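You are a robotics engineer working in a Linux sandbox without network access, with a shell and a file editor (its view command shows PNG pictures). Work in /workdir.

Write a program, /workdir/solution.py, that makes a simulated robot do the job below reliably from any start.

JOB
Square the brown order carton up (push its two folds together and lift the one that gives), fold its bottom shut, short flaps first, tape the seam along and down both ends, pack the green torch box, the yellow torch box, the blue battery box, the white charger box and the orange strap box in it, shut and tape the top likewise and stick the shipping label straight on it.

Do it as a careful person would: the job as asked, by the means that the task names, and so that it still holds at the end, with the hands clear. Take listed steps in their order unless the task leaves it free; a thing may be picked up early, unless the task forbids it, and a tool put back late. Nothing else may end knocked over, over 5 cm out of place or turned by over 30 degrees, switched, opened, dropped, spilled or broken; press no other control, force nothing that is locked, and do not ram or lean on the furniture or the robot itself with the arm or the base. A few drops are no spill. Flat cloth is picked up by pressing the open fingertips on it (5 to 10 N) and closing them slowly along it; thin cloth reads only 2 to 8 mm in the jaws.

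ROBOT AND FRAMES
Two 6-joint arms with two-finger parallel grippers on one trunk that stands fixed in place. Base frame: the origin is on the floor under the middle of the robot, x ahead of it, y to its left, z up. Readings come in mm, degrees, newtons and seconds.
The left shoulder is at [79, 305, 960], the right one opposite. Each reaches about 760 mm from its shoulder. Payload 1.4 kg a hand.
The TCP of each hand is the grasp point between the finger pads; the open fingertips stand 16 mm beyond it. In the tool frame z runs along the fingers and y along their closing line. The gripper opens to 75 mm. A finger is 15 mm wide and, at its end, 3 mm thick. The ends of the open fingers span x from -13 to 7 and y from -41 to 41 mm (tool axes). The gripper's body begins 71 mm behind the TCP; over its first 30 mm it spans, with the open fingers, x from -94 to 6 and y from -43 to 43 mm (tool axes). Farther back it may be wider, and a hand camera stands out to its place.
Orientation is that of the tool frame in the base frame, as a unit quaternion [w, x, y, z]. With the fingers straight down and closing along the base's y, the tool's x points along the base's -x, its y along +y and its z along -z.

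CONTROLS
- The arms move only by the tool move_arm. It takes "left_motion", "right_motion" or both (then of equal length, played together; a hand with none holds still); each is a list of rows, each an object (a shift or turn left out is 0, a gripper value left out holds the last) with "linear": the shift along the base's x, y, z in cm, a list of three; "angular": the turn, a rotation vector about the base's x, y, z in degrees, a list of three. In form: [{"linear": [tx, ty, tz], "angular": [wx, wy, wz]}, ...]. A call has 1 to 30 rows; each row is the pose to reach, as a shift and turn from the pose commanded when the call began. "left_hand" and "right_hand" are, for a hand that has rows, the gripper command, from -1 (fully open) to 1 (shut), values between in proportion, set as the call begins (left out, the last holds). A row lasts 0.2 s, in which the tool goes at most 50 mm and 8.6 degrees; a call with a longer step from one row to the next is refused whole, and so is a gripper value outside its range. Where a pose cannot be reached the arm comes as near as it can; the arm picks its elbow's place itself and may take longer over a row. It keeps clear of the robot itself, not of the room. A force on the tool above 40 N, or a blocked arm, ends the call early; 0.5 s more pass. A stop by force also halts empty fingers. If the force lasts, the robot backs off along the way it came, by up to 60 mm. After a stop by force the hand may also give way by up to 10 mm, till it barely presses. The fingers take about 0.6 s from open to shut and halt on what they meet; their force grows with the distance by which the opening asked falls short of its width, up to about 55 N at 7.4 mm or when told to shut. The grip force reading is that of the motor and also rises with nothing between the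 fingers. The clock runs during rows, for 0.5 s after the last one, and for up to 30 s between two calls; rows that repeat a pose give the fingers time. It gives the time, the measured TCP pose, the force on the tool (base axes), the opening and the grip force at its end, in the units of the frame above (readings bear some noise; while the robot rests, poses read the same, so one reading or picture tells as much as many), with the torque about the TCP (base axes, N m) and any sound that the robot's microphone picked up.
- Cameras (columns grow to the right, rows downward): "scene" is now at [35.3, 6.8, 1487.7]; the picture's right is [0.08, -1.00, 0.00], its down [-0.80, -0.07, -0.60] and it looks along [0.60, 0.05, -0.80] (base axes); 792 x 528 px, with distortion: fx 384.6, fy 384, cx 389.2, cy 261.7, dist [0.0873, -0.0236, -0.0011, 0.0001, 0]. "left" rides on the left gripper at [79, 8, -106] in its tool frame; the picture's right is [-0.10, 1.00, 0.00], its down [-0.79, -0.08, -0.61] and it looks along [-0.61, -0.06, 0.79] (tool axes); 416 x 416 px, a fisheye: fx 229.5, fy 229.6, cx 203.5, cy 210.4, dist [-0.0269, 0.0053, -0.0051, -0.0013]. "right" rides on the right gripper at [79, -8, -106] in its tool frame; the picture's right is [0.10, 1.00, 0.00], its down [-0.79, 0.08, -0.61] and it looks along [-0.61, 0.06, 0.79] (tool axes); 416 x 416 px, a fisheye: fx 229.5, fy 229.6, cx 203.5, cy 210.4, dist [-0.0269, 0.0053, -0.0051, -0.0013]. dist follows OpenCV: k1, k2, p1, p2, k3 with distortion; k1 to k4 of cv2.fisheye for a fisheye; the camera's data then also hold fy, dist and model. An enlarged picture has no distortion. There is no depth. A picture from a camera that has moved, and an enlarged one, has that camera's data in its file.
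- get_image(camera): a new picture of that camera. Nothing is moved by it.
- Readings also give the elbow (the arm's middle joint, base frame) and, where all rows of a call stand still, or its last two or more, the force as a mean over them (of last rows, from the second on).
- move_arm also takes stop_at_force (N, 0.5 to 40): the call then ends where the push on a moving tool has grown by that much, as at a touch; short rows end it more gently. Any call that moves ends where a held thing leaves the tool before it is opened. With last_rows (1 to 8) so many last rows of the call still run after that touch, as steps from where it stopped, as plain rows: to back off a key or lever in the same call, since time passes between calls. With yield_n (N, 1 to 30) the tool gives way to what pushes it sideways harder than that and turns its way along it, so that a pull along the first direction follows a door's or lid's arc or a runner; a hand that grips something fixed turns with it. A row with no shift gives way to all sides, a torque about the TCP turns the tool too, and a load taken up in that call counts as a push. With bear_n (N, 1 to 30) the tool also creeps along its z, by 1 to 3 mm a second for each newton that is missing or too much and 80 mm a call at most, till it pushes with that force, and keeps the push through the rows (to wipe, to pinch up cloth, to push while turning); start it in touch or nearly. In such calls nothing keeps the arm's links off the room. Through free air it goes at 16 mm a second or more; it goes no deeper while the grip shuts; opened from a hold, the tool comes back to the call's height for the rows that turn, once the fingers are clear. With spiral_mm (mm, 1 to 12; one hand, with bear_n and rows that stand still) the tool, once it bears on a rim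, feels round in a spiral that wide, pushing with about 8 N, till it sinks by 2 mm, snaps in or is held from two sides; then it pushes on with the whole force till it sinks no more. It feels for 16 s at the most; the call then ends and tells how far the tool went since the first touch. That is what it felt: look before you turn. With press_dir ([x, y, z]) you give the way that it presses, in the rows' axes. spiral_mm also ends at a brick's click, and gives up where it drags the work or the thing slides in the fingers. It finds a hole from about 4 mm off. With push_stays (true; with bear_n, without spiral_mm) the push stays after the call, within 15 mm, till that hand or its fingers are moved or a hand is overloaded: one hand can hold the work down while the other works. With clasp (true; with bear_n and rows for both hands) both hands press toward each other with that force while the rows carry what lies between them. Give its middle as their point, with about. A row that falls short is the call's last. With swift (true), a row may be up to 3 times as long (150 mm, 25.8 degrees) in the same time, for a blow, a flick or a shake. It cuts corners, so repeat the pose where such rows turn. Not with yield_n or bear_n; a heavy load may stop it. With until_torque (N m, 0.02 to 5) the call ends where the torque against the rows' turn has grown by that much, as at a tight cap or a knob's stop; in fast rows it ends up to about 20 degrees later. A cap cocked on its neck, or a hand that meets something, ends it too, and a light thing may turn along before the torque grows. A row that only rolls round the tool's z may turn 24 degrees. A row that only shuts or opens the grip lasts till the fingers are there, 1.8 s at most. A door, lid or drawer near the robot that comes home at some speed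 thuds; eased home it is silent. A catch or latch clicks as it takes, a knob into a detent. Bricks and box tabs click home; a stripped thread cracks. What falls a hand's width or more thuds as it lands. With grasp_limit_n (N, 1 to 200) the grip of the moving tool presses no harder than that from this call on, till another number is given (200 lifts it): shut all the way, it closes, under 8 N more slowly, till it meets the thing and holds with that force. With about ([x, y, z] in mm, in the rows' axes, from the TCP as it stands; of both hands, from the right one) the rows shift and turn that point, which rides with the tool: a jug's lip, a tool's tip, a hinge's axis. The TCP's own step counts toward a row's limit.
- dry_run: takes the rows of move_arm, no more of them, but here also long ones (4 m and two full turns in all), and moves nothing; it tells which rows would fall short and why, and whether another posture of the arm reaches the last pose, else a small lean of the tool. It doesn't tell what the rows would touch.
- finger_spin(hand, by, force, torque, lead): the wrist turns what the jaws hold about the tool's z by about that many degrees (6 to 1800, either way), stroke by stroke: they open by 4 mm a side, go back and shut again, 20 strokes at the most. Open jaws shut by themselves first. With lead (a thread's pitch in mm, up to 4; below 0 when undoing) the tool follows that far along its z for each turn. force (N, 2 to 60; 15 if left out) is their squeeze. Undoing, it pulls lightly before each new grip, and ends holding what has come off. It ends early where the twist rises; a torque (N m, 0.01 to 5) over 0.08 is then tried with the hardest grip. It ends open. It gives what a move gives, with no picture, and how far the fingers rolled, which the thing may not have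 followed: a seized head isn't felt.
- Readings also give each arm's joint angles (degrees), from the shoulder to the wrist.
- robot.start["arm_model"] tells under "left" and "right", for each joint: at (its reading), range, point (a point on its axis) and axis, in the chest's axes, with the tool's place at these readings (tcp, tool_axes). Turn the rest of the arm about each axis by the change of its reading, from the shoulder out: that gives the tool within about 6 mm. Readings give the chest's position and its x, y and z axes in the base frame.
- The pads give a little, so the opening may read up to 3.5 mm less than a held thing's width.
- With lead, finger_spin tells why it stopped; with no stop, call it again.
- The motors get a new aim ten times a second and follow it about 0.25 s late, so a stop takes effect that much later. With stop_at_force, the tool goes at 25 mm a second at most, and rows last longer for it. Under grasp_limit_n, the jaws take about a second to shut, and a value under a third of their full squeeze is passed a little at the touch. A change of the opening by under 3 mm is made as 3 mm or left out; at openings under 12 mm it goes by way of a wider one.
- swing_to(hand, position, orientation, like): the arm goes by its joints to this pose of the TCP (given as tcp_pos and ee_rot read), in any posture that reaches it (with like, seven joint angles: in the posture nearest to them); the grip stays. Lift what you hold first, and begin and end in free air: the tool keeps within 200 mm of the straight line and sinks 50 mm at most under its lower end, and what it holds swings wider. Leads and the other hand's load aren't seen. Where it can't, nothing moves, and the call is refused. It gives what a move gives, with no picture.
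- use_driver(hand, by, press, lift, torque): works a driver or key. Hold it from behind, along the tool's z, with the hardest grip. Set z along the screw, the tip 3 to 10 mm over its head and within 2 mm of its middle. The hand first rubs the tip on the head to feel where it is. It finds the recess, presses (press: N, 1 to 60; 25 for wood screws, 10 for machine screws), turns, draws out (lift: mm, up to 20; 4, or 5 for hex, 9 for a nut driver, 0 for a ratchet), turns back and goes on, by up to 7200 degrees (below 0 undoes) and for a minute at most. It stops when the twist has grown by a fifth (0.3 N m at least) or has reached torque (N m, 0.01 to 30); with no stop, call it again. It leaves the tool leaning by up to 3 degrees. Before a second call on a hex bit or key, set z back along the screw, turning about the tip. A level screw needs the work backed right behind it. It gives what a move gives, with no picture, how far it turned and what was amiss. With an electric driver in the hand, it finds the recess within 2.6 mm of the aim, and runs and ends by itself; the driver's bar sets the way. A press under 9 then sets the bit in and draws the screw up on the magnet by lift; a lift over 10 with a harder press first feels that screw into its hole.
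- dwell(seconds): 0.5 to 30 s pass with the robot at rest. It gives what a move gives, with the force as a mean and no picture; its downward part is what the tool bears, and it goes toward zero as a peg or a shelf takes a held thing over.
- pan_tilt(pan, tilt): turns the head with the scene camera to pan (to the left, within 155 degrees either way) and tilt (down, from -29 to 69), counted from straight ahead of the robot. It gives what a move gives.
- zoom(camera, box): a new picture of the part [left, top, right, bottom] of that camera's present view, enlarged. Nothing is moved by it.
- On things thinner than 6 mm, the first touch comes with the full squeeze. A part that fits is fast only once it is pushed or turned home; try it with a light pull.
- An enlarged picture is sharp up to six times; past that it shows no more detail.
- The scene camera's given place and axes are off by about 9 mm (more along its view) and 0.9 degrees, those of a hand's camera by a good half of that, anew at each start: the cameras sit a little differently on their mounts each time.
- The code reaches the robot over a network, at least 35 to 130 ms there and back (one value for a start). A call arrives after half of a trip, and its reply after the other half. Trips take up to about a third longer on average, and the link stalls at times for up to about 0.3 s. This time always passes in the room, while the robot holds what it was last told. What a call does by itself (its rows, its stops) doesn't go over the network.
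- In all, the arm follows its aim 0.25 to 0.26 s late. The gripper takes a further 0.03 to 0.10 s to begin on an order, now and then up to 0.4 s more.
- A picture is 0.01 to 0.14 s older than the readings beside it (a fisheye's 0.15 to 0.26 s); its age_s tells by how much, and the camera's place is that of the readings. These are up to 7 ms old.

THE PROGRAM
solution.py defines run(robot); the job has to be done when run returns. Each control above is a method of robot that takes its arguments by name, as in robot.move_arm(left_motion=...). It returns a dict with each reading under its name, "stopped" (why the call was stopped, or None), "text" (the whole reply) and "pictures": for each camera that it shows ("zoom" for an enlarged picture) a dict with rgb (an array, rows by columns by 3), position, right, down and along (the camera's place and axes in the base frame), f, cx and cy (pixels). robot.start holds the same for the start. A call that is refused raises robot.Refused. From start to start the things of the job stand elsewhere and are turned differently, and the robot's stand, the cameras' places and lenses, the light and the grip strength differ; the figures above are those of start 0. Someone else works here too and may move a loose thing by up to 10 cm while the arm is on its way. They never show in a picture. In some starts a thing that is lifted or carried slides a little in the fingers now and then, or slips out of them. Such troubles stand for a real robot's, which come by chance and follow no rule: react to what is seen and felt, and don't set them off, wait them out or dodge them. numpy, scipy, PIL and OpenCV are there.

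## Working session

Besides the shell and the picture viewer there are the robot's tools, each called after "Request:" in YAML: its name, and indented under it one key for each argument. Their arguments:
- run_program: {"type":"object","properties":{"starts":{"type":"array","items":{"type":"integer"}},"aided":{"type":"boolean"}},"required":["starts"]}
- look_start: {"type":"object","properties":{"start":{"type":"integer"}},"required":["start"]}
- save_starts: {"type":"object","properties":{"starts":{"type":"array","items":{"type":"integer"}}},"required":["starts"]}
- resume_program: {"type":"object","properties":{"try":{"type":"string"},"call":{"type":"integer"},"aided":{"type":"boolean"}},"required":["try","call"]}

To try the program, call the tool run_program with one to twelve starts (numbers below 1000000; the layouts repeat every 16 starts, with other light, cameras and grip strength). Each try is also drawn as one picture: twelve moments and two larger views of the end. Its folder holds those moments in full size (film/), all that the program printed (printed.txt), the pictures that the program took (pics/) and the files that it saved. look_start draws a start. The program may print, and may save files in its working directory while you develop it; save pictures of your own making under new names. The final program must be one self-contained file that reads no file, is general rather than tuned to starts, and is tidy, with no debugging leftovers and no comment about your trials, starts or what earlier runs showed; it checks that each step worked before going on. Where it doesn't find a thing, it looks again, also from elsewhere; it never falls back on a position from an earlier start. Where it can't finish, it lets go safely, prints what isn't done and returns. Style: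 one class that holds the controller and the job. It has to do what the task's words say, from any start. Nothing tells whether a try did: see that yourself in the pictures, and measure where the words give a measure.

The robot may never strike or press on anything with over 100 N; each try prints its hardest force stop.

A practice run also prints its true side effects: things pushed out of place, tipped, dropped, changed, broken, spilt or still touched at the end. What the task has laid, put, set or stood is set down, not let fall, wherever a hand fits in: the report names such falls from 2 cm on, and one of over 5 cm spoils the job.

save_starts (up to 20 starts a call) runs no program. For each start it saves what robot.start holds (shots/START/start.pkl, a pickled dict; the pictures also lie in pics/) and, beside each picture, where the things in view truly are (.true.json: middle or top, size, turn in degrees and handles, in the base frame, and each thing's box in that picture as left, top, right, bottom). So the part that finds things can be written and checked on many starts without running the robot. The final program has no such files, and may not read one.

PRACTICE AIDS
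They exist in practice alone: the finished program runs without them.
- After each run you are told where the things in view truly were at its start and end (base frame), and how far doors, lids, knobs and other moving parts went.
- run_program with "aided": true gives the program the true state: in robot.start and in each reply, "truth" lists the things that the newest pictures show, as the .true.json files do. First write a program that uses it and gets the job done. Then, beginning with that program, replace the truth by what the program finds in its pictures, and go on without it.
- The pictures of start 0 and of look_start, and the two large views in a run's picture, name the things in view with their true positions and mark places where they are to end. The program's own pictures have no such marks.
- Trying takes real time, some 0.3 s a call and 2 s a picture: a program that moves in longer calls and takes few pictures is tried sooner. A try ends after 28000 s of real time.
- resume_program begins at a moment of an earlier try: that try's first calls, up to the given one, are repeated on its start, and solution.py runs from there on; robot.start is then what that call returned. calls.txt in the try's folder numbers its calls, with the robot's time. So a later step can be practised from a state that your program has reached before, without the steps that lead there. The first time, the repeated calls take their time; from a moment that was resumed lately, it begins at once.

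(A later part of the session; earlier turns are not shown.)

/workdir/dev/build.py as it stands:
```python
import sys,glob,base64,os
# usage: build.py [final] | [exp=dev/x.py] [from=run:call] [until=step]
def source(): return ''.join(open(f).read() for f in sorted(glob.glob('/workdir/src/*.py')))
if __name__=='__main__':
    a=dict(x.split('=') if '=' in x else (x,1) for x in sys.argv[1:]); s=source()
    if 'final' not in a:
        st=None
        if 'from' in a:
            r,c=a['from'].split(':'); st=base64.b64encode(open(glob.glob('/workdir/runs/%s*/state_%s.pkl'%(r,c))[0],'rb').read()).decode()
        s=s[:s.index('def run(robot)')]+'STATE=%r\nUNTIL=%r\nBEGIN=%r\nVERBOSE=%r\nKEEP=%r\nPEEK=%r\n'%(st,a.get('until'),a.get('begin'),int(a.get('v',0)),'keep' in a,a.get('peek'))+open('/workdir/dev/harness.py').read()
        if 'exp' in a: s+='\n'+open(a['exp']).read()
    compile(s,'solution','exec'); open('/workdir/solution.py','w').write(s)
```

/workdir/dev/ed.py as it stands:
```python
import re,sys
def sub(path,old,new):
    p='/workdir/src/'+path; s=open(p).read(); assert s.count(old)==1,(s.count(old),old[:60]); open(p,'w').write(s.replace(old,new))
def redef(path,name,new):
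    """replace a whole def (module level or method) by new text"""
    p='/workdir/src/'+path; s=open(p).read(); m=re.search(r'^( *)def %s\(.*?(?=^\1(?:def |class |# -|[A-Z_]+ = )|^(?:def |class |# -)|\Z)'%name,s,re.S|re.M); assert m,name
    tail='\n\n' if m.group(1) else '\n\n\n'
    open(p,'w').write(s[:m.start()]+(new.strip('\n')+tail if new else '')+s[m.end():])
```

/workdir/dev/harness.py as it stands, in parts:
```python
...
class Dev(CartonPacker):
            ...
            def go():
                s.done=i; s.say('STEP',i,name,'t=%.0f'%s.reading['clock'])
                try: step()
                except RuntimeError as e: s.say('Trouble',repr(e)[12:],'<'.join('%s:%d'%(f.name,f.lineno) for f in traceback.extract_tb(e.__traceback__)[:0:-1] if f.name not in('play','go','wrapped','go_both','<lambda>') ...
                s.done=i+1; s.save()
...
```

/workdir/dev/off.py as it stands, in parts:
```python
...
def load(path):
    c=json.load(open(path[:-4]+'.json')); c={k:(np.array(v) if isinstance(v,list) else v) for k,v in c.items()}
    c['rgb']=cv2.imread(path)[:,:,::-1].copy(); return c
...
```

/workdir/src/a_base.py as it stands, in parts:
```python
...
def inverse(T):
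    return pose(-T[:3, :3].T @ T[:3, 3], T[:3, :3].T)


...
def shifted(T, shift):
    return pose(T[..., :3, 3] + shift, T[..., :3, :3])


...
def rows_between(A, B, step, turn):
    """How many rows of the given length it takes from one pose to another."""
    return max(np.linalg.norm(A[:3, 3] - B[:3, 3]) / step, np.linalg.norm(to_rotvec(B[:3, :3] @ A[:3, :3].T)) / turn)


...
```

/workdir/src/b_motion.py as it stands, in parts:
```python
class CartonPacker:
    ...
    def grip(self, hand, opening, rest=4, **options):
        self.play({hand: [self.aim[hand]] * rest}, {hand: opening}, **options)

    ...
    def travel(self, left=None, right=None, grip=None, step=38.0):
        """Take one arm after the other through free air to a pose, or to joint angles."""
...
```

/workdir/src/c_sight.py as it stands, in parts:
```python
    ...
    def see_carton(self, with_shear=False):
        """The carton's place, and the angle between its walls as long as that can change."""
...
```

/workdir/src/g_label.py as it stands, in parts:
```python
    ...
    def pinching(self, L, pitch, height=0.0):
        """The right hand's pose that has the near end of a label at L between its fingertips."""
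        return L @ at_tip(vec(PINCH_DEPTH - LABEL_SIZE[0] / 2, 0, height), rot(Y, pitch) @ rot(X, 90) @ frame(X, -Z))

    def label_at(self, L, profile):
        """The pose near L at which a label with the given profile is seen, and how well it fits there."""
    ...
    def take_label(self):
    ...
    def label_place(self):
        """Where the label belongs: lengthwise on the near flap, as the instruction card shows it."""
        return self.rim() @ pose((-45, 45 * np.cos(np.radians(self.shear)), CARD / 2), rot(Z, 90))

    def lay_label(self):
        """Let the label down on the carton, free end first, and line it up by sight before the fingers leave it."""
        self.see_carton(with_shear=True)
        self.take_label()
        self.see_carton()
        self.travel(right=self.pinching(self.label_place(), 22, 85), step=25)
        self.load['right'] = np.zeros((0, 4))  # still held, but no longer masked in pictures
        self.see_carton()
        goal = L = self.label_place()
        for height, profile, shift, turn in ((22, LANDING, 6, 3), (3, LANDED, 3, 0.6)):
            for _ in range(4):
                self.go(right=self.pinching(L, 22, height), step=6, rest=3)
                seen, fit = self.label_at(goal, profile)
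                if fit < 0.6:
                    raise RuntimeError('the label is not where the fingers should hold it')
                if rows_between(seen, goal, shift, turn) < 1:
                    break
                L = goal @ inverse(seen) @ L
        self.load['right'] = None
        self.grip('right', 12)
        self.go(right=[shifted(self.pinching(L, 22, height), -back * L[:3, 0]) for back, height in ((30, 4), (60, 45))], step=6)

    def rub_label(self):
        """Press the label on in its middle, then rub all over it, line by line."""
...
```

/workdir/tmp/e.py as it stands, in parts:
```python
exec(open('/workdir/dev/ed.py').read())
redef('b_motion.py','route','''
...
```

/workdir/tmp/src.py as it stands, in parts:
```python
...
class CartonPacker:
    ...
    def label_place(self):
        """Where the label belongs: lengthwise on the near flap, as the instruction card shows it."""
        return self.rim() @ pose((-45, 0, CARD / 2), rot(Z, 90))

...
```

```bash
cd /workdir && cat > tmp/ed1.py <<'EOF'
exec(open('/workdir/dev/ed.py').read())
sub('g_label.py',"(-45, 45 * np.cos(np.radians(self.shear)), CARD / 2)","(-45, 0, CARD / 2)")
redef('g_label.py','lay_label','''    def lay_label(self):
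        """Let the label down on the carton, free end first, and line it up by sight before the fingers leave it."""
        self.see_carton(with_shear=True)
        if self.load['right'] is None:
            self.take_label()
        self.travel(right=self.pinching(self.label_place(), 22, 85), step=25)
        self.load['right'] = np.zeros((0, 4))  # still held, but no longer masked in pictures
        self.see_carton()
        L = self.label_place()
        for pitch, height, profile, shift, turn in ((22, 22, LANDING, 6, 3), (27, 4, LANDED, 3, 0.6)):
            for _ in range(4):
                self.go(right=self.pinching(L, pitch, height), step=6, rest=3)
                self.see_carton()
                seen, fit = self.label_at(self.label_place(), profile)
                if fit < 0.6:
                    raise RuntimeError('the label is not where the fingers should hold it')
                if rows_between(seen, self.label_place(), shift, turn) < 1:
                    break
                L = self.label_place() @ inverse(seen) @ L
        self.load['right'] = None
        self.grip('right', 12)
        self.go(right=[shifted(self.pinching(L, 27, height), -back * L[:3, 0]) for back, height in ((30, 5), (60, 45))], step=6)
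''')
EOF
python3 tmp/ed1.py && python3 dev/build.py
```

```text
(no output)
```

Request:
run_program:
  starts: [18,20,26,30]
  aided: true

```text
start 18: the program ran to its end; ended at 271 s after 133 calls; force stops 0; side effects: none; picture: runs/120_start18/film.png
truly, at the start (base frame, mm): green torch box middle [382.0, 493.0, 776.0], turned 100.0 degrees; brown order carton inside top [408.0, 226.0, 833.0], turned -80.0 degrees; yellow torch box middle [471.0, 509.0, 776.0], turned 100.0 degrees; blue battery box middle [559.0, 472.0, 759.0], turned 100.0 degrees; white charger box middle [540.0, 575.0, 765.0], turned 100.0 degrees; orange strap box middle [618.0, 536.0, 760.0], turned 100.0 degrees; shipping label middle [568.0, -322.0, 823.0], turned -95.0 degrees; brown order carton back bottom flap middle [388.0, 40.0, 752.0], turned to 0.0 degrees (shut 90.0, open 0.0); brown order carton back wall middle [480.0, 56.0, 752.0], turned to 178.0 degrees (shut 90.0, open 0.0); brown order carton front bottom flap middle [357.0, 217.0, 742.0], turned to 0.0 degrees (shut 90.0, open 0.0); brown order carton left bottom flap middle [355.0, 252.0, 749.0], turned to 0.0 degrees (shut 90.0, open 0.0); brown order carton left wall middle [443.0, 268.0, 749.0], turned to 2.0 degrees (shut 90.0, open 0.0); brown order carton back top flap middle [573.0, 72.0, 752.0], turned to 0.0 degrees (shut 90.0, open 0.0); red tape gun middle [515.0, -161.0, 777.0], turned -5.0 degrees; brown order carton front top flap middle [542.0, 249.0, 742.0], turned to 0.0 degrees (shut 90.0, open 0.0); order board middle [500.0, 515.0, 744.0], turned 100.0 degrees
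truly, at the end (base frame, mm): brown order carton middle [378.0, 270.0, 742.0], turned -87.0 degrees; green torch box middle [382.0, 503.0, 776.0], turned 99.0 degrees; brown order carton inside top [336.0, 268.0, 834.0], turned -87.0 degrees; yellow torch box middle [471.0, 516.0, 776.0], turned 98.0 degrees; blue battery box middle [557.0, 477.0, 759.0], turned 98.0 degrees; white charger box middle [542.0, 579.0, 765.0], turned 98.0 degrees; orange strap box middle [619.0, 538.0, 760.0], turned 98.0 degrees; shipping label middle [568.0, -322.0, 823.0], turned -95.0 degrees; brown order carton left bottom flap middle [286.0, 300.0, 749.0], turned to 0.1 degrees (shut 90.0, open 0.0)
truly, parts that move: brown order carton back bottom flap turns from 90 (shut) to 0 (open) degrees: 0 at the start, 0 to 0.2 on the way, 0.2 at the end; brown order carton back wall turns from 90 (shut) to 0 (open) degrees: 178 at the start, 158.7 to 178 on the way, 177.6 at the end; brown order carton front bottom flap turns from 90 (shut) to 0 (open) degrees: 0 at the start, 0 to 0.1 on the way, -0 at the end; brown order carton left bottom flap turns from 90 (shut) to 0 (open) degrees: 0 at the start, 0 to 0.1 on the way, 0.1 at the end; brown order carton left wall turns from 90 (shut) to 0 (open) degrees: 2 at the start, 2 to 21.3 on the way, 2.4 at the end; brown order carton back top flap turns from 90 (shut) to 0 (open) degrees: 0 at the start, 0 to 0.3 on the way, 0.3 at the end; brown order carton front top flap turns from 90 (shut) to 0 (open) degrees: 0 at the start, 0 to 0.1 on the way, 0 at the end; brown order carton left top flap turns from 90 (shut) to 0 (open) degrees: 0 at the start, 0 to 0.2 on the way, 0.2 at the end
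#64 ! squeeze:1093<pop:1105 ['stopped in row 18 (right hand): the arm was blocked (hand on something outside); the commanded pose is now the measured one']
#64 Trouble ('stopped in row 18 (right hand): the arm was blocked (hand on something outside); the commanded pose is now the measured one') squeeze:1093<pop:1105<square_up:1119
Trouble in trying to square the carton up: stopped in row 18 (right hand): the arm was blocked (hand on something outside); the commanded pose is now the measured one
#83 ! squeeze:1093<pop:1105 ['stopped in row 18 (right hand): the arm was blocked (hand on something outside); the commanded pose is now the measured one']
#83 Trouble ('stopped in row 18 (right hand): the arm was blocked (hand on something outside); the commanded pose is now the measured one') squeeze:1093<pop:1105<square_up:1119
Trouble in trying to square the carton up: stopped in row 18 (right hand): the arm was blocked (hand on something outside); the commanded pose is now the measured one
#108 Trouble ('the carton is not square') square_up:1142
Trouble in trying to square the carton up: the carton is not square
#127 ! squeeze:1093<pop:1105 ['stopped in row 18 (right hand): the arm was blocked (hand on something outside); the commanded pose is now the measured one']
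#127 Trouble ('stopped in row 18 (right hand): the arm was blocked (hand on something outside); the commanded pose is now the measured one') squeeze:1093<pop:1105<square_up:1119
Trouble in trying to square the carton up: stopped in row 18 (right hand): the arm was blocked (hand on something outside); the commanded pose is now the measured one
Not done: square the carton up; stand it bottom up; bring it within reach; fold the bottom shut; tape the bottom; tip it over; stand it upright; pack the boxes; bring it within reach; spread the long flaps; fold the top shut; tape the top; put the tape gun back; lay the label on the carton; rub the label down
#131 END step 2 t=268 cpu=23

start 20: the program ran to its end; ended at 346 s after 189 calls; force stops 0; side effects: none; picture: runs/120_start20/film.png
truly, at the start (base frame, mm): green torch box middle [758.0, 443.0, 776.0], turned -66.0 degrees; brown order carton inside top [467.0, 76.0, 833.0], turned -86.0 degrees; yellow torch box middle [676.0, 406.0, 776.0], turned -66.0 degrees; blue battery box middle [582.0, 420.0, 759.0], turned -66.0 degrees; white charger box middle [625.0, 325.0, 765.0], turned -66.0 degrees; orange strap box middle [539.0, 344.0, 760.0], turned -66.0 degrees; shipping label middle [552.0, -481.0, 823.0], turned -97.0 degrees; brown order carton back bottom flap middle [430.0, -108.0, 752.0], turned to 0.0 degrees (shut 90.0, open 0.0); brown order carton front bottom flap middle [416.0, 71.0, 742.0], turned to 0.0 degrees (shut 90.0, open 0.0); brown order carton left bottom flap middle [417.0, 107.0, 749.0], turned to 0.0 degrees (shut 90.0, open 0.0); brown order carton back wall middle [523.0, -101.0, 752.0], turned to 178.0 degrees (shut 90.0, open 0.0); brown order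 carton left wall middle [507.0, 114.0, 749.0], turned to 2.0 degrees (shut 90.0, open 0.0); brown order carton back top flap middle [617.0, -93.0, 752.0], turned to 0.0 degrees (shut 90.0, open 0.0); brown order carton front top flap middle [603.0, 86.0, 742.0], turned to 0.0 degrees (shut 90.0, open 0.0); brown order carton left top flap middle [596.0, 121.0, 749.0], turned to 0.0 degrees (shut 90.0, open 0.0); red tape gun middle [504.0, -318.0, 777.0], turned -7.0 degrees
truly, at the end (base frame, mm): brown order carton middle [405.0, -16.0, 879.0], turned -88.0 degrees; green torch box middle [758.0, 443.0, 776.0], turned -66.0 degrees; brown order carton inside top [497.0, -12.0, 921.0], turned -88.0 degrees; yellow torch box middle [676.0, 406.0, 776.0], turned -66.0 degrees; blue battery box middle [582.0, 420.0, 759.0], turned -66.0 degrees; white charger box middle [625.0, 325.0, 765.0], turned -66.0 degrees; orange strap box middle [539.0, 344.0, 760.0], turned -66.0 degrees; shipping label middle [552.0, -481.0, 823.0], turned -97.0 degrees; red tape gun middle [401.0, -453.0, 777.0], turned -114.0 degrees
truly, parts that move: brown order carton back bottom flap turns from 90 (shut) to 0 (open) degrees: 0 at the start, -11.1 to 0 on the way, -1.3 at the end; brown order carton front bottom flap turns from 90 (shut) to 0 (open) degrees: 0 at the start, 0 to 1.5 on the way, 1.1 at the end; brown order carton left bottom flap turns from 90 (shut) to 0 (open) degrees: 0 at the start, 0 to 16.2 on the way, 4.8 at the end; brown order carton back wall turns from 90 (shut) to 0 (open) degrees: 178 at the start, 45 to 178 on the way, 88.6 at the end; brown order carton left wall turns from 90 (shut) to 0 (open) degrees: 2 at the start, 2 to 135 on the way, 91.4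 at the end; brown order carton back top flap turns from 90 (shut) to 0 (open) degrees: 0 at the start, 0 to 0 on the way, 0 at the end; brown order carton front top flap turns from 90 (shut) to 0 (open) degrees: 0 at the start, -10.7 to 1.1 on the way, 1.1 at the end; brown order carton left top flap turns from 90 (shut) to 0 (open) degrees: 0 at the start, 0 to 1.3 on the way, 1.3 at the end
#112 Trouble ('the carton is not to be seen') locate:898<see_carton:934<fold_flaps:1321
Trouble in trying to fold the bottom shut: the carton is not to be seen
#136 Trouble ('the carton is not to be seen') locate:898<see_carton:934<reach_for:1080<fold_flaps:1310
Trouble in trying to fold the bottom shut: the carton is not to be seen
#159 Trouble ('the carton is not to be seen') locate:898<see_carton:934<reach_for:1080<fold_flaps:1310
Trouble in trying to fold the bottom shut: the carton is not to be seen
#183 Trouble ('the carton is not to be seen') locate:898<see_carton:934<reach_for:1080<fold_flaps:1310
Trouble in trying to fold the bottom shut: the carton is not to be seen
Not done: fold the bottom shut; tape the bottom; tip it over; stand it upright; pack the boxes; bring it within reach; spread the long flaps; fold the top shut; tape the top; put the tape gun back; lay the label on the carton; rub the label down
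#187 END step 5 t=343 cpu=53

start 26: the program ran to its end; ended at 252 s after 126 calls; force stops 0; side effects: none; picture: runs/120_start26/film.png
truly, at the start (base frame, mm): green torch box middle [430.0, 571.0, 776.0], turned 71.0 degrees; brown order carton inside top [461.0, 220.0, 833.0], turned -78.0 degrees; yellow torch box middle [515.0, 542.0, 776.0], turned 71.0 degrees; blue battery box middle [574.0, 467.0, 759.0], turned 71.0 degrees; white charger box middle [608.0, 565.0, 765.0], turned 71.0 degrees; orange strap box middle [657.0, 493.0, 760.0], turned 71.0 degrees; shipping label middle [631.0, -324.0, 823.0], turned -91.0 degrees; brown order carton back bottom flap middle [448.0, 33.0, 752.0], turned to 0.0 degrees (shut 90.0, open 0.0); brown order carton left bottom flap middle [407.0, 244.0, 749.0], turned to 0.0 degrees (shut 90.0, open 0.0); brown order carton front bottom flap middle [411.0, 209.0, 742.0], turned to 0.0 degrees (shut 90.0, open 0.0); brown order carton left wall middle [495.0, 263.0, 749.0], turned to 2.0 degrees (shut 90.0, open 0.0); order board middle [544.0, 532.0, 744.0], turned 71.0 degrees; brown order carton back wall middle [540.0, 53.0, 752.0], turned to 178.0 degrees (shut 90.0, open 0.0); brown order carton left top flap middle [583.0, 282.0, 749.0], turned to 0.0 degrees (shut 90.0, open 0.0); brown order carton front top flap middle [594.0, 248.0, 742.0], turned to 0.0 degrees (shut 90.0, open 0.0); red tape gun middle [568.0, -167.0, 777.0], turned -1.0 degrees
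truly, at the end (base frame, mm): brown order carton middle [413.0, 259.0, 925.0], turned -43.0 degrees; green torch box middle [430.0, 571.0, 776.0], turned 71.0 degrees; yellow torch box middle [515.0, 542.0, 776.0], turned 71.0 degrees; blue battery box middle [574.0, 467.0, 759.0], turned 71.0 degrees; white charger box middle [608.0, 565.0, 765.0], turned 71.0 degrees; orange strap box middle [657.0, 493.0, 760.0], turned 71.0 degrees; shipping label middle [631.0, -324.0, 823.0], turned -91.0 degrees; brown order carton left wall middle [322.0, 342.0, 833.0], turned to 88.0 degrees (shut 90.0, open 0.0); brown order carton left top flap middle [262.0, 276.0, 833.0], turned to 1.0 degrees (shut 90.0, open 0.0); brown order carton left bottom flap middle [387.0, 345.0, 835.0], turned to 88.4 degrees (shut 90.0, open 0.0)
truly, parts that move: brown order carton back bottom flap turns from 90 (shut) to 0 (open) degrees: 0 at the start, -0.8 to 1.1 on the way, 1.1 at the end; brown order carton left bottom flap turns from 90 (shut) to 0 (open) degrees: 0 at the start, 0 to 98.6 on the way, 88.4 at the end; brown order carton front bottom flap turns from 90 (shut) to 0 (open) degrees: 0 at the start, -0.6 to 59.3 on the way, 28.3 at the end; brown order carton left wall turns from 90 (shut) to 0 (open) degrees: 2 at the start, 2 to 135 on the way, 88 at the end; brown order carton back wall turns from 90 (shut) to 0 (open) degrees: 178 at the start, 45 to 178 on the way, 92 at the end; brown order carton left top flap turns from 90 (shut) to 0 (open) degrees: 0 at the start, -0.1 to 1.4 on the way, 1 at the end; brown order carton front top flap turns from 90 (shut) to 0 (open) degrees: 0 at the start, 0 to 7.7 on the way, 1 at the end; brown order carton back top flap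 turns from 90 (shut) to 0 (open) degrees: 0 at the start, 0 to 4.5 on the way, 4.5 at the end
#101 ! fold_flaps:1325<succeeds:1893 ['right hand out of reach, approached as far as the arm can: row 10 (row 10: joint 4 at its end (1 is at the shoulder); short by 13.0 mm and 1.0 degrees)']
#101 Trouble ('right hand out of reach, approached as far as the arm can') fold_flaps:1325
Trouble in trying to fold the bottom shut: right hand out of reach, approached as far as the arm can
#104 ! travel:791<park:803 ['stopped in row 9 (left hand): the held thing left the tool; the commanded pose is now the measured one']
#110 Trouble ('the left arm does not reach that far') travel:785<reach_for:1079<fold_flaps:1310
Trouble in trying to fold the bottom shut: the left arm does not reach that far
#115 Trouble ('the left arm does not reach that far') travel:785<reach_for:1079<fold_flaps:1310
Trouble in trying to fold the bottom shut: the left arm does not reach that far
#120 Trouble ('the left arm does not reach that far') travel:785<reach_for:1079<fold_flaps:1310
Trouble in trying to fold the bottom shut: the left arm does not reach that far
Not done: fold the bottom shut; tape the bottom; tip it over; stand it upright; pack the boxes; bring it within reach; spread the long flaps; fold the top shut; tape the top; put the tape gun back; lay the label on the carton; rub the label down
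#124 END step 5 t=249 cpu=27

start 30: the program ran to its end; ended at 235 s after 120 calls; force stops 0; side effects: none; picture: runs/120_start30/film.png
truly, at the start (base frame, mm): brown order carton middle [380.0, 104.0, 742.0], turned -89.0 degrees; green torch box middle [580.0, 355.0, 776.0], turned -90.0 degrees; brown order carton inside top [337.0, 103.0, 834.0], turned -89.0 degrees; yellow torch box middle [490.0, 355.0, 776.0], turned -90.0 degrees; blue battery box middle [410.0, 408.0, 759.0], turned -90.0 degrees; white charger box middle [409.0, 304.0, 765.0], turned -90.0 degrees; orange strap box middle [340.0, 357.0, 760.0], turned -90.0 degrees; shipping label middle [549.0, -468.0, 823.0], turned -81.0 degrees; brown order carton back bottom flap middle [287.0, -77.0, 752.0], turned to 0.1 degrees (shut 90.0, open 0.0); brown order carton front bottom flap middle [286.0, 103.0, 742.0], turned to -0.0 degrees (shut 90.0, open 0.0); brown order carton back wall middle [381.0, -76.0, 752.0], turned to 178.0 degrees (shut 90.0, open 0.0); brown order carton left bottom flap middle [289.0, 138.0, 749.0], turned to 0.1 degrees (shut 90.0, open 0.0); brown order carton left wall middle [379.0, 139.0, 749.0], turned to 2.0 degrees (shut 90.0, open 0.0); brown order carton back top flap middle [475.0, -75.0, 752.0], turned to 0.1 degrees (shut 90.0, open 0.0); brown order carton front top flap middle [473.0, 104.0, 742.0], turned to -0.0 degrees (shut 90.0, open 0.0); brown order carton left top flap middle [469.0, 139.0, 749.0], turned to 0.1 degrees (shut 90.0, open 0.0)
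truly, at the end (base frame, mm): brown order carton middle [321.0, 144.0, 947.0], turned -65.0 degrees; green torch box middle [580.0, 355.0, 776.0], turned -90.0 degrees; brown order carton inside top [380.0, 171.0, 869.0], turned -65.0 degrees; yellow torch box middle [487.0, 364.0, 776.0], turned -93.0 degrees; blue battery box middle [410.0, 408.0, 759.0], turned -90.0 degrees; white charger box middle [408.0, 306.0, 765.0], turned -93.0 degrees; orange strap box middle [340.0, 357.0, 760.0], turned -90.0 degrees; shipping label middle [549.0, -468.0, 823.0], turned -81.0 degrees; red tape gun middle [389.0, -454.0, 777.0], turned -101.0 degrees; brown order carton left wall middle [291.0, 266.0, 857.0], turned to 88.0 degrees (shut 90.0, open 0.0); brown order carton left top flap middle [212.0, 228.0, 834.0], turned to 1.2 degrees (shut 90.0, open 0.0); brown order carton left bottom flap middle [349.0, 243.0, 871.0], turned to 88.2 degrees (shut 90.0, open 0.0)
truly, parts that move: brown order carton back bottom flap turns from 90 (shut) to 0 (open) degrees: 0.1 at the start, 0 to 1 on the way, 1 at the end; brown order carton front bottom flap turns from 90 (shut) to 0 (open) degrees: -0 at the start, -0 to 49.5 on the way, 22 at the end; brown order carton back wall turns from 90 (shut) to 0 (open) degrees: 178 at the start, 45 to 178 on the way, 92 at the end; brown order carton left bottom flap turns from 90 (shut) to 0 (open) degrees: 0.1 at the start, 0.1 to 91.1 on the way, 88.2 at the end; brown order carton left wall turns from 90 (shut) to 0 (open) degrees: 2 at the start, 2 to 135 on the way, 88 at the end; brown order carton back top flap turns from 90 (shut) to 0 (open) degrees: 0.1 at the start, 0.1 to 5.5 on the way, 5.5 at the end; brown order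 carton front top flap turns from 90 (shut) to 0 (open) degrees: -0 at the start, -0 to 0.7 on the way, 0.7 at the end; brown order carton left top flap turns from 90 (shut) to 0 (open) degrees: 0.1 at the start, 0.1 to 1.4 on the way, 1.2 at the end
#92 ! fold_flaps:1319<succeeds:1893 ['stopped in row 16 (left hand): the held thing left the tool; the commanded pose is now the measured one']
#95 ! fold_flaps:1325<succeeds:1893 ['right hand out of reach, approached as far as the arm can: row 11 (row 11: joint 4 at its end (1 is at the shoulder); short by 24.0 mm and 3.0 degrees)']
#95 Trouble ('right hand out of reach, approached as far as the arm can') fold_flaps:1325
Trouble in trying to fold the bottom shut: right hand out of reach, approached as far as the arm can
#96 ! back_off:800<let_go:1880 ['stopped in row 5 (left hand): the held thing left the tool; the commanded pose is now the measured one']
#104 Trouble ('the left arm does not reach that far') travel:785<reach_for:1079<fold_flaps:1310
Trouble in trying to fold the bottom shut: the left arm does not reach that far
#109 Trouble ('the left arm does not reach that far') travel:785<reach_for:1079<fold_flaps:1310
Trouble in trying to fold the bottom shut: the left arm does not reach that far
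#114 Trouble ('the left arm does not reach that far') travel:785<reach_for:1079<fold_flaps:1310
Trouble in trying to fold the bottom shut: the left arm does not reach that far
Not done: fold the bottom shut; tape the bottom; tip it over; stand it upright; pack the boxes; bring it within reach; spread the long flaps; fold the top shut; tape the top; put the tape gun back; lay the label on the carton; rub the label down
#118 END step 5 t=232 cpu=26
```

```bash
cd /workdir; for r in 20 26 30; do echo "== $r"; sed -n '/STEP 3/,/Trouble/p' runs/120_start$r/log.txt | grep -E "fold_flaps|see_carton \[|STEP" | grep -v "zoom" | sed -E "s/<(main|go|succeeds):[0-9]+//; s/array\(//; s/ q \[.*//; s/  +/ /g" | cut -c1-140; done
```

```text
== 20
#73 STEP 3 stand it bottom up t=137
#76 see_carton [414.3 -97.3 0.2] 94.5 ('err', [-0.2, -1.3, -0.3]), -0.1, 94.3)
#81 see_carton [389.6 0.9 0.5] 85.9 ('err', [ 1.1, -0.6, -0.8]), 0.3, 86.0)
#81 STEP 4 bring it within reach t=160
#84 see_carton [389.7 1. 0.4] 86.0 ('err', [ 1.2, -0.5, -0.8]), 0.2, 86.0)
#88 see_carton [427.5 -1.2 3.4] 83.0 ('err', [ 1.5, -0.7, -0.8]), 0.2, 83.2)
#88 STEP 5 fold the bottom shut t=176
#91 see_carton [427.9 -1. 3.7] 82.8 ('err', [ 1.9, -0.5, -0.8]), 0.6, 83.2)
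#92 fold_flaps:1314 l p [340.5 112.8 954.4] lag [-22.1 -14.7 -4. ] F [-0.9 8.7 3.7] w 64.3
#92 fold_flaps:1314 r p [ 376. -111.9 973.3] lag [-6.1 13.1 -4.5] F [-2.1 -6.5 2.3] w 0.0
#93 fold_flaps:1316 l p [338.8 117.2 894.2] lag [-20.2 -20.9 9.8] F [1.3 7.8 0.1] w 64.3
#93 fold_flaps:1316 r p [ 410.7 -101.9 953.5] lag [ 54.4 5.7 -38.2] F [-10.3 -9.1 16.2] w 0.0
#94 fold_flaps:1319 l p [369.6 95.2 914.5] lag [ 7.2 3.9 -8.9] F [-3.1 0. 2.6] w 48.3
#112 Trouble ('the carton is not to be seen') locate:898<see_carton:934<fold_flaps:1321
== 26
#71 STEP 3 stand it bottom up t=123
#74 see_carton [416.1 53.8 2.3] 94.6 ('err', [ 0.6, -0.7, -0.3]), -0.2, 94.4)
#78 see_carton [423.2 132.8 0.7] 92.8 ('err', [ 1.2, -0.2, -0.1]), 0.2, 93.8)
#81 see_carton [423. 133. 0.6] 92.6 ('err', [ 1. , 0. , -0.1]), 0.1, 93.8)
#86 see_carton [500.8 30.4 -2.9] 92.3 ('err', [ 4.3, 0.4, -0.8]), -0.4, 91.5)
#86 STEP 4 bring it within reach t=160
#89 see_carton [500.5 30.4 -2.8] 92.0 ('err', [ 4. , 0.4, -0.8]), -0.3, 91.5)
#93 see_carton [427.4 25.6 5.8] 87.9 ('err', [ 2.4, -0.4, -0.8]), 0.3, 87.9)
#93 STEP 5 fold the bottom shut t=175
#96 see_carton [427.6 25.7 5.6] 88.0 ('err', [ 2.6, -0.3, -0.8]), 0.1, 87.9)
#97 fold_flaps:1314 l p [329.4 125.1 965.5] lag [-12.8 -3.5 -14.7] F [-1.9 5. 6.4] w 63.8
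#97 fold_flaps:1314 r p [382.1 -84.1 975.1] lag [-9.8 10.3 -7. ] F [ 0.1 -4. 3.5] w 0.0
#98 fold_flaps:1316 l p [338.5 113.4 937.9] lag [-20.9 6.6 -34.2] F [0.3 0.9 6.9] w 63.8
#98 fold_flaps:1316 r p [466.7 -61. 937.4] lag [ -1.2 -8. -23.4] F [-1.2 0.5 3.8] w 0.0
#99 fold_flaps:1319 l p [382.6 113.5 957.4] lag [ -7.8 10.5 -50.8] F [-0.5 -0.6 11.4] w 47.3
#100 see_carton [448.1 24.7 9.4] 88.0 ('err', [-0.9, -4.3, 0.2]), 0.4, 88.8)
#101 ! fold_flaps:1325 ['right hand out of reach, approached as far as the arm can: row 10 (row 10: joint 4 at its end (1 is at the shoulder
#101 Trouble ('right hand out of reach, approached as far as the arm can') fold_flaps:1325
== 30
#71 STEP 3 stand it bottom up t=119
#74 see_carton [412.2 -75.5 0.9] 94.3 ('err', [-0.8, -1. , -0.3]), 0.0, 94.3)
#79 see_carton [379. -1.2 2.3] 85.9 ('err', [ 1. , -1.2, -0.8]), -0.0, 86.0)
#79 STEP 4 bring it within reach t=141
#82 see_carton [379.3 -1.1 2.5] 85.8 ('err', [ 1.3, -1.1, -0.8]), 0.2, 86.0)
#86 see_carton [427.8 -2.9 3.7] 87.0 ('err', [ 0.8, -0.9, -0.8]), 1.0, 87.5)
#86 STEP 5 fold the bottom shut t=155
#89 see_carton [428.1 -2.6 3.4] 87.1 ('err', [ 1.1, -0.6, -0.8]), 0.7, 87.5)
#90 fold_flaps:1314 l p [330.6 98.9 965. ] lag [-10.3 -1.4 -15.3] F [-2.4 5.5 4.1] w 64.0
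#90 fold_flaps:1314 r p [ 377.3 -111.6 972.7] lag [-7.7 11.5 -3.8] F [-0.1 -4.5 3.5] w 0.0
#91 fold_flaps:1316 l p [341.9 91. 932.6] lag [-21.3 5.4 -30.7] F [1.2 1.1 6.1] w 64.0
#91 fold_flaps:1316 r p [438.3 -90.6 946.2] lag [ 25.4 -7.7 -31.1] F [-6.8 -3.9 8.5] w 0.0
#92 ! fold_flaps:1319 ['stopped in row 16 (left hand): the held thing left the tool; the commanded pose is now the measured one']
#93 fold_flaps:1319 l p [396.2 88.8 950. ] lag [-19.3 9.4 -46.3] F [-0.9 0.7 10.8] w 48.4
#94 see_carton [463.2 -0.9 6.4] 87.1 ('err', [-2.3, -7.9, 0.2]), -0.1, 90.2)
#95 ! fold_flaps:1325 ['right hand out of reach, approached as far as the arm can: row 11 (row 11: joint 4 at its end (1 is at the shoulder)
#95 Trouble ('right hand out of reach, approached as far as the arm can') fold_flaps:1325
```

```bash
cd /workdir && head -20 dev/picn.py; for r in 102_start0 102_start1 102_start3; do echo "== $r"; sed -n '/STEP 5/,/STEP 6/p' runs/$r/log.txt | grep -E "fold_flaps:|see_carton \[" | grep -v "zoom" | head -10 | sed -E "s/<(main|go|succeeds):[0-9]+//; s/array\(//; s/ q \[.*//; s/  +/ /g; s/fold_flaps:[0-9]+//" | cut -c1-120; done; python3 dev/picn.py 2 700 120_start20:95 120_start20:113 120_start26:100 120_start30:94
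```

```text
import sys,glob,re,os
def pics_of(run):
    """call number -> picture file, for zoom and get_image calls"""
    d=glob.glob('/workdir/runs/%s*'%run)[0]; calls=[int(m.group(1)) for l in open(d+'/log.txt') for m in [re.match(r'#(\d+) (zoom|get_image)',l)] if m]
    files=[f for f in sorted(glob.glob(d+'/pics/*.png'),key=lambda f:int(os.path.basename(f).split('_')[0])) if not os.path.basename(f).startswith('000')]
    return dict(zip(calls,files))
if __name__=='__main__':
    # picn.py cols width [crop=l,t,r,b] run:call ...
    import cv2,numpy as np
    cols,w=int(sys.argv[1]),int(sys.argv[2]); a=sys.argv[3:]; crop=None
    if a[0].startswith('crop'): crop=[int(x) for x in a.pop(0)[5:].split(',')]
    ims=[]
    for x in a:
        r,ns=x.split(':'); P=pics_of(r)
        for n in ns.split(','):
            n=min(k for k in P if k>=int(n)); im=cv2.imread(P[n])
            if crop: im=im[crop[1]:crop[3],crop[0]:crop[2]]
            im=cv2.resize(im,(w,w*im.shape[0]//im.shape[1]),interpolation=cv2.INTER_AREA if w<im.shape[1] else cv2.INTER_CUBIC); cv2.putText(im,'%s #%d'%(r,n),(3,14),0,.45,(0,255,255),1); ims.append(im)
    ims+=[0*ims[0]]*(-len(ims)%cols); cv2.imwrite('/workdir/tmp/s.png',np.vstack([np.hstack(ims[i:i+cols]) for i in range(0,len(ims),cols)]))
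== 102_start0
#88 see_carton [428.3 -1.1 0.4] 92.9 ('err', [ 0.8, -0.1, -0.8]), -0.7, 92.3)
#89  l p [336.2 105.4 965.5] lag [ -9.5 -1.9 -14.8] F [-2.1 3.8 5.6] w 63.6
#89  r p [ 371.8 -104.7 975.7] lag [-7.3 8.6 -7.2] F [-2.2 -4.8 1. ] w 0.0
#90  l p [344.9 95.3 932. ] lag [-16.7 6.9 -28.1] F [-0.7 0.2 5.3] w 63.6
#90  r p [463.9 -85.2 937.4] lag [ -6.7 -13.7 -22.4] F [-1.5 -0.1 3.4] w 0.0
#91  l p [391.6 91.5 953.5] lag [ -6.2 9.8 -48.4] F [-1.2 -1.2 10.4] w 47.1
#92 see_carton [443.9 8.8 3.8] 92.9 ('err', [-0.1, 5.8, -0.2]), 0.2, 88.4)
#93  r p [ 568.6 -46.5 1002. ] lag [-0.8 1.3 0.7] F [2.4 0.3 0.3] w 0.0
#95 see_carton [438.3 4.2 0.3] 92.9 ('err', [ 4.3, 2.2, -0.8]), -0.1, 91.4)
#97 see_carton [437.8 4.1 0.4] 92.9 ('err', [ 6.3, 2.1, -0.8]), 0.2, 91.1)
== 102_start1
#88 see_carton [427.7 -2.7 -0.1] 96.4 ('err', [ 2.7, 0.3, -0.8]), -0.1, 95.0)
#89  l p [335.2 103.5 967.2] lag [ -8. -0.8 -16.6] F [-1.2 3.7 4.5] w 63.9
#89  r p [ 372. -113.1 972. ] lag [-9.1 16.1 -3.1] F [ 0.6 -7. 3.4] w 0.0
#90  l p [349.2 96.5 932.7] lag [-21. 4.8 -28.7] F [-0.9 1.4 6.8] w 64.1
#90  r p [463.6 -86.4 939.9] lag [ -8.1 -14.3 -24.8] F [-0.6 0.8 3.2] w 0.0
#91  l p [392.3 89.5 942.7] lag [ -6.6 10.4 -37.4] F [-3.4 -1.2 6.3] w 48.4
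#92 see_carton [437.7 7. 0.7] 96.4 ('err', [-0.3, 5. , -0.8]), 0.3, 91.8)
#93  r p [ 564.9 -58.8 1004. ] lag [-6.7 5.1 -1.3] F [-0.8 -1.6 0.1] w 0.0
#95 see_carton [430.1 8.5 -2.1] 96.4 ('err', [ 0.1, 5.5, -0.8]), -0.3, 92.0)
#97 see_carton [429.2 7.7 -2.3] 96.4 ('err', [ 0.7, 4.7, -0.8]), -0.2, 92.0)
== 102_start3
#88 see_carton [432.1 -2.3 -0.8] 94.2 ('err', [ 1.1, -0.8, -0.8]), -0.3, 93.6)
#89  l p [341.2 104. 966.1] lag [ -8.1 -0. -15.4] F [-1.3 2.7 5. ] w 64.0
#89  r p [ 376.1 -108.6 971.9] lag [-10. 12.6 -3.2] F [ 0.1 -5.6 2.3] w 0.0
#90  l p [353.6 97.5 931.1] lag [-19.2 5.2 -26.9] F [0.2 2.1 6.3] w 64.0
#90  r p [467.1 -88.2 938.8] lag [ -8.6 -12.6 -24.1] F [-1.8 -0.4 5.3] w 0.0
#91  l p [397. 91.2 943.5] lag [ -5.2 9.3 -38.5] F [-2. -0.1 6.9] w 48.7
#92 see_carton [443.4 7. -0.6] 94.2 ('err', [-0.6, 4. , 0.2]), -0.1, 90.7)
#93  r p [ 565.8 -58.3 1007.3] lag [-3.2 1.9 -4.6] F [-7.4 -0.9 -1.8] w 0.0
#95 see_carton [440.1 5.3 -2.2] 94.2 ('err', [ 2.6, 2.3, -0.8]), -0.1, 92.0)
#97 see_carton [439. 4.9 -2.6] 94.2 ('err', [ 3. , 1.9, -0.8]), -0.3, 92.0)Traceback (most recent call last):
  File "/workdir/dev/picn.py", line 19, in <module>
    ims+=[0*ims[0]]*(-len(ims)%cols); cv2.imwrite('/workdir/tmp/s.png',np.vstack([np.hstack(ims[i:i+cols]) for i in range(0,len(ims),cols)]))
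                                                                                  ~~~~~~~~~^^^^^^^^^^^^^^^
    return _nx.concatenate(arrs, 1, dtype=dtype, casting=casting)
           ~~~~~~~~~~~~~~~^^^^^^^^^^^^^^^^^^^^^^^^^^^^^^^^^^^^^^^
ValueError: all the input array dimensions except for the concatenation axis must match exactly, but along dimension 0, the array at index 0 has size 463 and the array at index 1 has size 466
```

```bash
cd /workdir && sed -i 's/im=cv2.resize(im,(w,w\*im.shape\[0\]\/\/im.shape\[1\])/im=cv2.resize(im,(w,w*2\/\/3 if not crop and im.shape[0]<im.shape[1] else w*im.shape[0]\/\/im.shape[1])/' dev/picn.py && python3 dev/picn.py 2 660 120_start20:91,95 120_start26:100 120_start30:94 && echo ok
```

```text
ok
```

View /workdir/tmp/s.png

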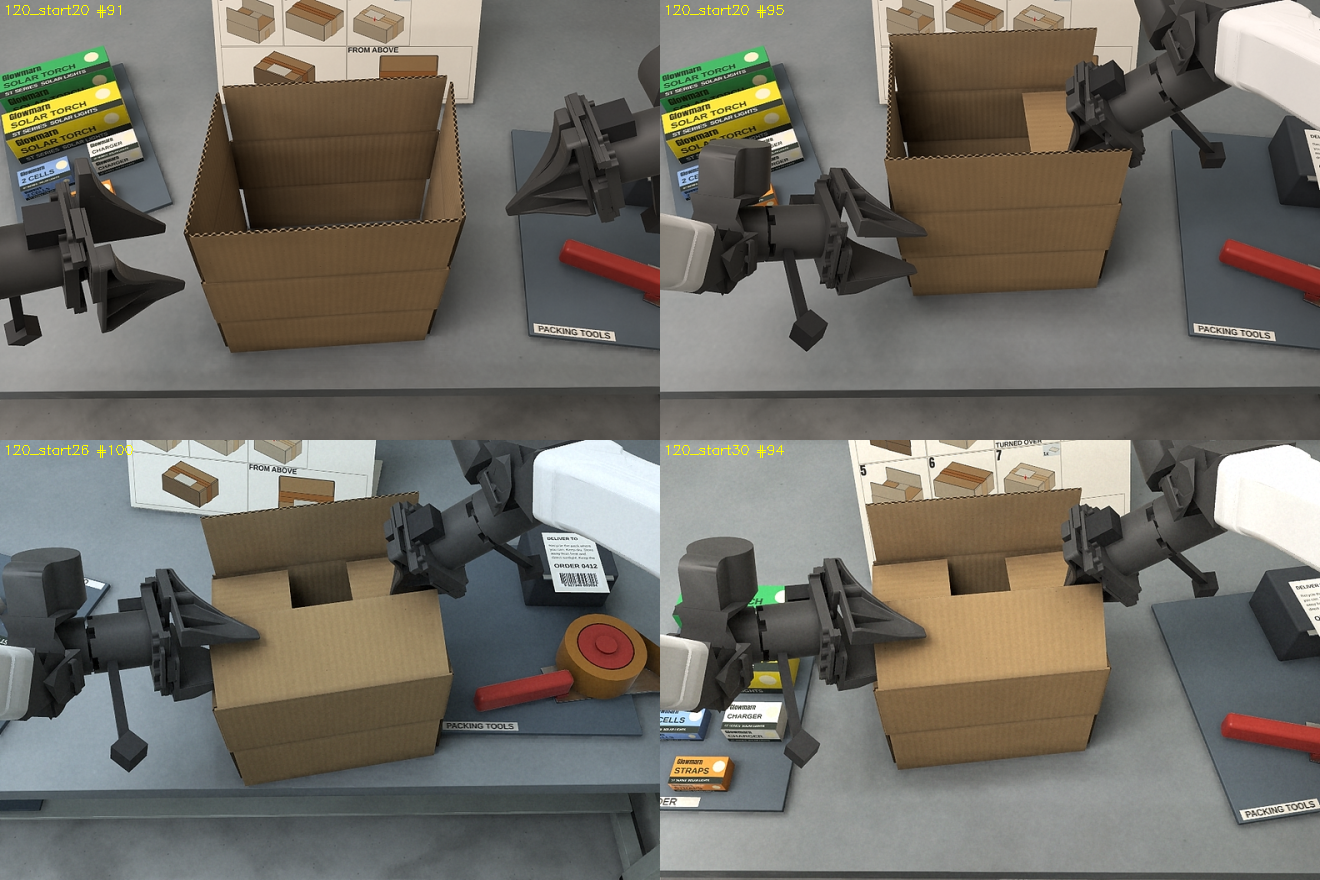

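```bash
cd /workdir && for r in 18 20 26 30; do echo "== $r"; grep -E "squeeze:[0-9]+<pop|Trouble" runs/120_start$r/log.txt | sed -n '5,40p' | sed -E "s/squeeze:[0-9]+<pop:11//; s/ w 0.0//; s/  +/ /g" | cut -c1-120 | head -$([ $r = 18 ] && echo 26 || echo 6); done
```

```text
== 18
#63 03 l p [377.8 358.1 757.8] lag [-11.8 -36.8 -3.4] F [-1.1 6.5 4.4] q [-15 27 128 9 77 -12]
#63 03 r p [388.8 -59.2 816.5] lag [ 5.7 49.7 4.8] F [ 1.9 -5.5 0.3] q [ 43 40 89 46 116 39]
#64 ! 05 ['stopped in row 18 (right hand): the arm was blocked (hand on something outside); the commanded pose is now th
#64 Trouble ('stopped in row 18 (right hand): the arm was blocked (hand on something outside); the commanded pose is now
#80 squeeze:1093<pop:1099 l p [369.8 351.6 756.8] lag [-11.2 -33.8 -2.1] F [-1.6 10.1 5. ] q [-16 25 132 6 76 -8]
#80 squeeze:1093<pop:1099 r p [403.2 -72.3 764. ] lag [ 1. 35.8 14.1] F [-1.1 -8.6 2.3] q [ 31 35 113 9 91 30]
#81 00 l p [368. 350.7 761.3] lag [ -1.3 -32. 8.1] F [-0.2 9.4 -2.9] q [-15 24 132 7 77 -8]
#81 00 r p [404.3 -58.2 818.1] lag [ 1.1 42.9 2.4] F [-0.7 -9.7 0.7] q [ 41 40 88 43 114 35]
#82 03 l p [376.8 349.7 756.8] lag [-10.5 -32.1 -2.5] F [-2.1 8.3 6.4] q [-15 27 128 9 76 -10]
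#82 03 r p [397.1 -61. 815.9] lag [-2.6 46.1 5. ] F [ 2.1 -6.7 0.5] q [ 42 40 90 43 116 39]
#83 ! 05 ['stopped in row 18 (right hand): the arm was blocked (hand on something outside); the commanded pose is now th
#83 Trouble ('stopped in row 18 (right hand): the arm was blocked (hand on something outside); the commanded pose is now
#99 squeeze:1093<pop:1099 l p [373.7 309.3 766. ] lag [-11.3 2.3 -4.4] F [-0.6 2.7 2.9] q [-12 25 131 7 69 -5]
#99 squeeze:1093<pop:1099 r p [402.6 -64.7 763.9] lag [ 1.8 17.2 13.4] F [-0.8 -4.9 -0.1] q [ 31 35 114 6 88 30]
#100 00 l p [373.6 306.4 775.4] lag [-3.1 6. 1. ] F [0.6 1.9 0.7] q [-12 23 131 9 68 -5]
#100 00 r p [402.7 -45.7 811.2] lag [ 3.3 19.4 9.3] F [ 0.1 -3.8 -0.8] q [ 41 39 91 39 111 35]
#101 03 l p [371.6 303. 765.9] lag [-4. 8.7 -4.4] F [0.3 2.5 4.9] q [-11 26 129 11 68 -7]
#101 03 r p [397.1 -20.3 814.9] lag [-2.5 -7.1 6.1] F [0.3 0.4 0.2] q [ 43 38 92 36 109 40]
#102 05 l p [347.5 248.5 772.1] lag [ 2. 14.9 -0.7] F [-0.9 0.3 -0.1] q [ -8 28 131 13 55 -3]
#102 05 r p [404.2 54.5 835.8] lag [-2.6 -9.3 1. ] F [-0.6 -1.2 1. ] q [ 46 38 90 25 100 44]
#103 06 l p [359.4 283.8 766.2] lag [10.3 30.5 -4.6] F [ 0. -2.6 2.6] q [-10 27 130 13 64 -5]
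#103 06 r p [394.5 12.6 864.3] lag [ -3.3 -11.1 3.5] F [ 0.5 -0.3 0.6] q [ 45 37 82 45 106 43]
#108 Trouble ('the carton is not square') square_up:1142
#124 squeeze:1093<pop:1099 l p [368.4 336.6 765.6] lag [-10.6 5.3 -5.4] F [0.7 1.1 1.9] q [-18 26 129 12 67 -11]
#124 squeeze:1093<pop:1099 r p [399. -38.5 763.9] lag [ 2.3 28.1 16.2] F [-0.9 -6.4 1.6] q [ 35 37 110 10 92 35]
#125 00 l p [367.3 334.8 774.5] lag [-1.6 8.8 0.3] F [0.3 2.5 0.9] q [-18 25 129 14 66 -10]
== 20
#64 03 l p [381.2 206.4 760.7] lag [ 2.4 -34.4 5. ] F [-2. 8.1 4.1] q [ 12 26 130 3 86 15]
#64 03 r p [ 388.3 -212.9 812.5] lag [ 7.9 37.7 1.8] F [ 1.1 -5.9 -0.9] q [ 24 23 119 24 113 18]
#65 05 l p [381.3 202.9 761.5] lag [ 3.2 -83.5 26.3] F [-0.9 16.4 3.3] q [ 13 26 130 4 85 15]
#65 05 r p [ 388.4 -209.7 814. ] lag [17. 96.3 7.3] F [ 0.2 -16.7 1.7] q [ 24 23 119 25 112 18]
#66 06 l p [381.6 207. 760.6] lag [ 2.9 -34.1 5.4] F [0. 7.8 3.9] q [ 12 26 130 4 86 14]
#66 06 r p [ 384.4 -200.9 862.7] lag [ 9.1 58. 0.1] F [ 0.6 -9.3 0.9] q [ 26 19 111 39 114 21]
== 26
#64 03 l p [377.8 358.1 758.6] lag [-11.6 -40. -2.5] F [-0.8 8.1 4.2] q [-15 27 128 9 78 -12]
#64 03 r p [386.9 -66.9 811.8] lag [ 7.9 54. 4.8] F [ 1. -7.4 -0.9] q [ 43 40 90 46 116 38]
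#65 05 l p [376.6 354.2 758.4] lag [-31.1 -88.4 8.9] F [-1.2 17.4 3.2] q [-15 27 128 10 77 -12]
#65 05 r p [386.4 -58.3 813.8] lag [ 15.5 122.6 19.8] F [ -0.6 -16.6 3.3] q [ 43 40 90 45 115 39]
#66 06 l p [378.1 358.6 758.4] lag [-10.5 -39. -1.9] F [-1.2 7.6 2.8] q [-15 27 128 9 78 -12]
#66 06 r p [387. -35.8 863.8] lag [ 4.1 51.9 -0.2] F [-0.8 -6. 3.3] q [ 45 38 80 55 114 41]
== 30
#64 03 l p [378.6 232.5 755.9] lag [ 2.2 -34. 3.4] F [-0.8 6.1 4.9] q [ 8 26 132 3 84 10]
#64 03 r p [ 382. -193.4 811.9] lag [15.1 46.4 0.8] F [-1.3 -8.9 0.2] q [ 28 25 116 28 115 22]
#65 05 l p [378.6 229.4 756.6] lag [ -0.3 -81.5 21.6] F [-1.4 17.7 3.3] q [ 8 26 132 3 84 10]
#65 05 r p [ 383.6 -186.2 811.2] lag [ 23.7 103.9 10.9] F [ -1. -17.6 3.1] q [ 28 25 116 28 113 22]
#66 06 l p [378.7 232.8 755.7] lag [ 3.1 -33.4 3.9] F [-1.8 7.1 3.9] q [ 8 26 131 3 85 10]
#66 06 r p [ 384.3 -163.8 860.3] lag [ 9.5 47.7 0.8] F [-0.2 -7.1 2.8] q [ 30 21 108 40 113 25]
```

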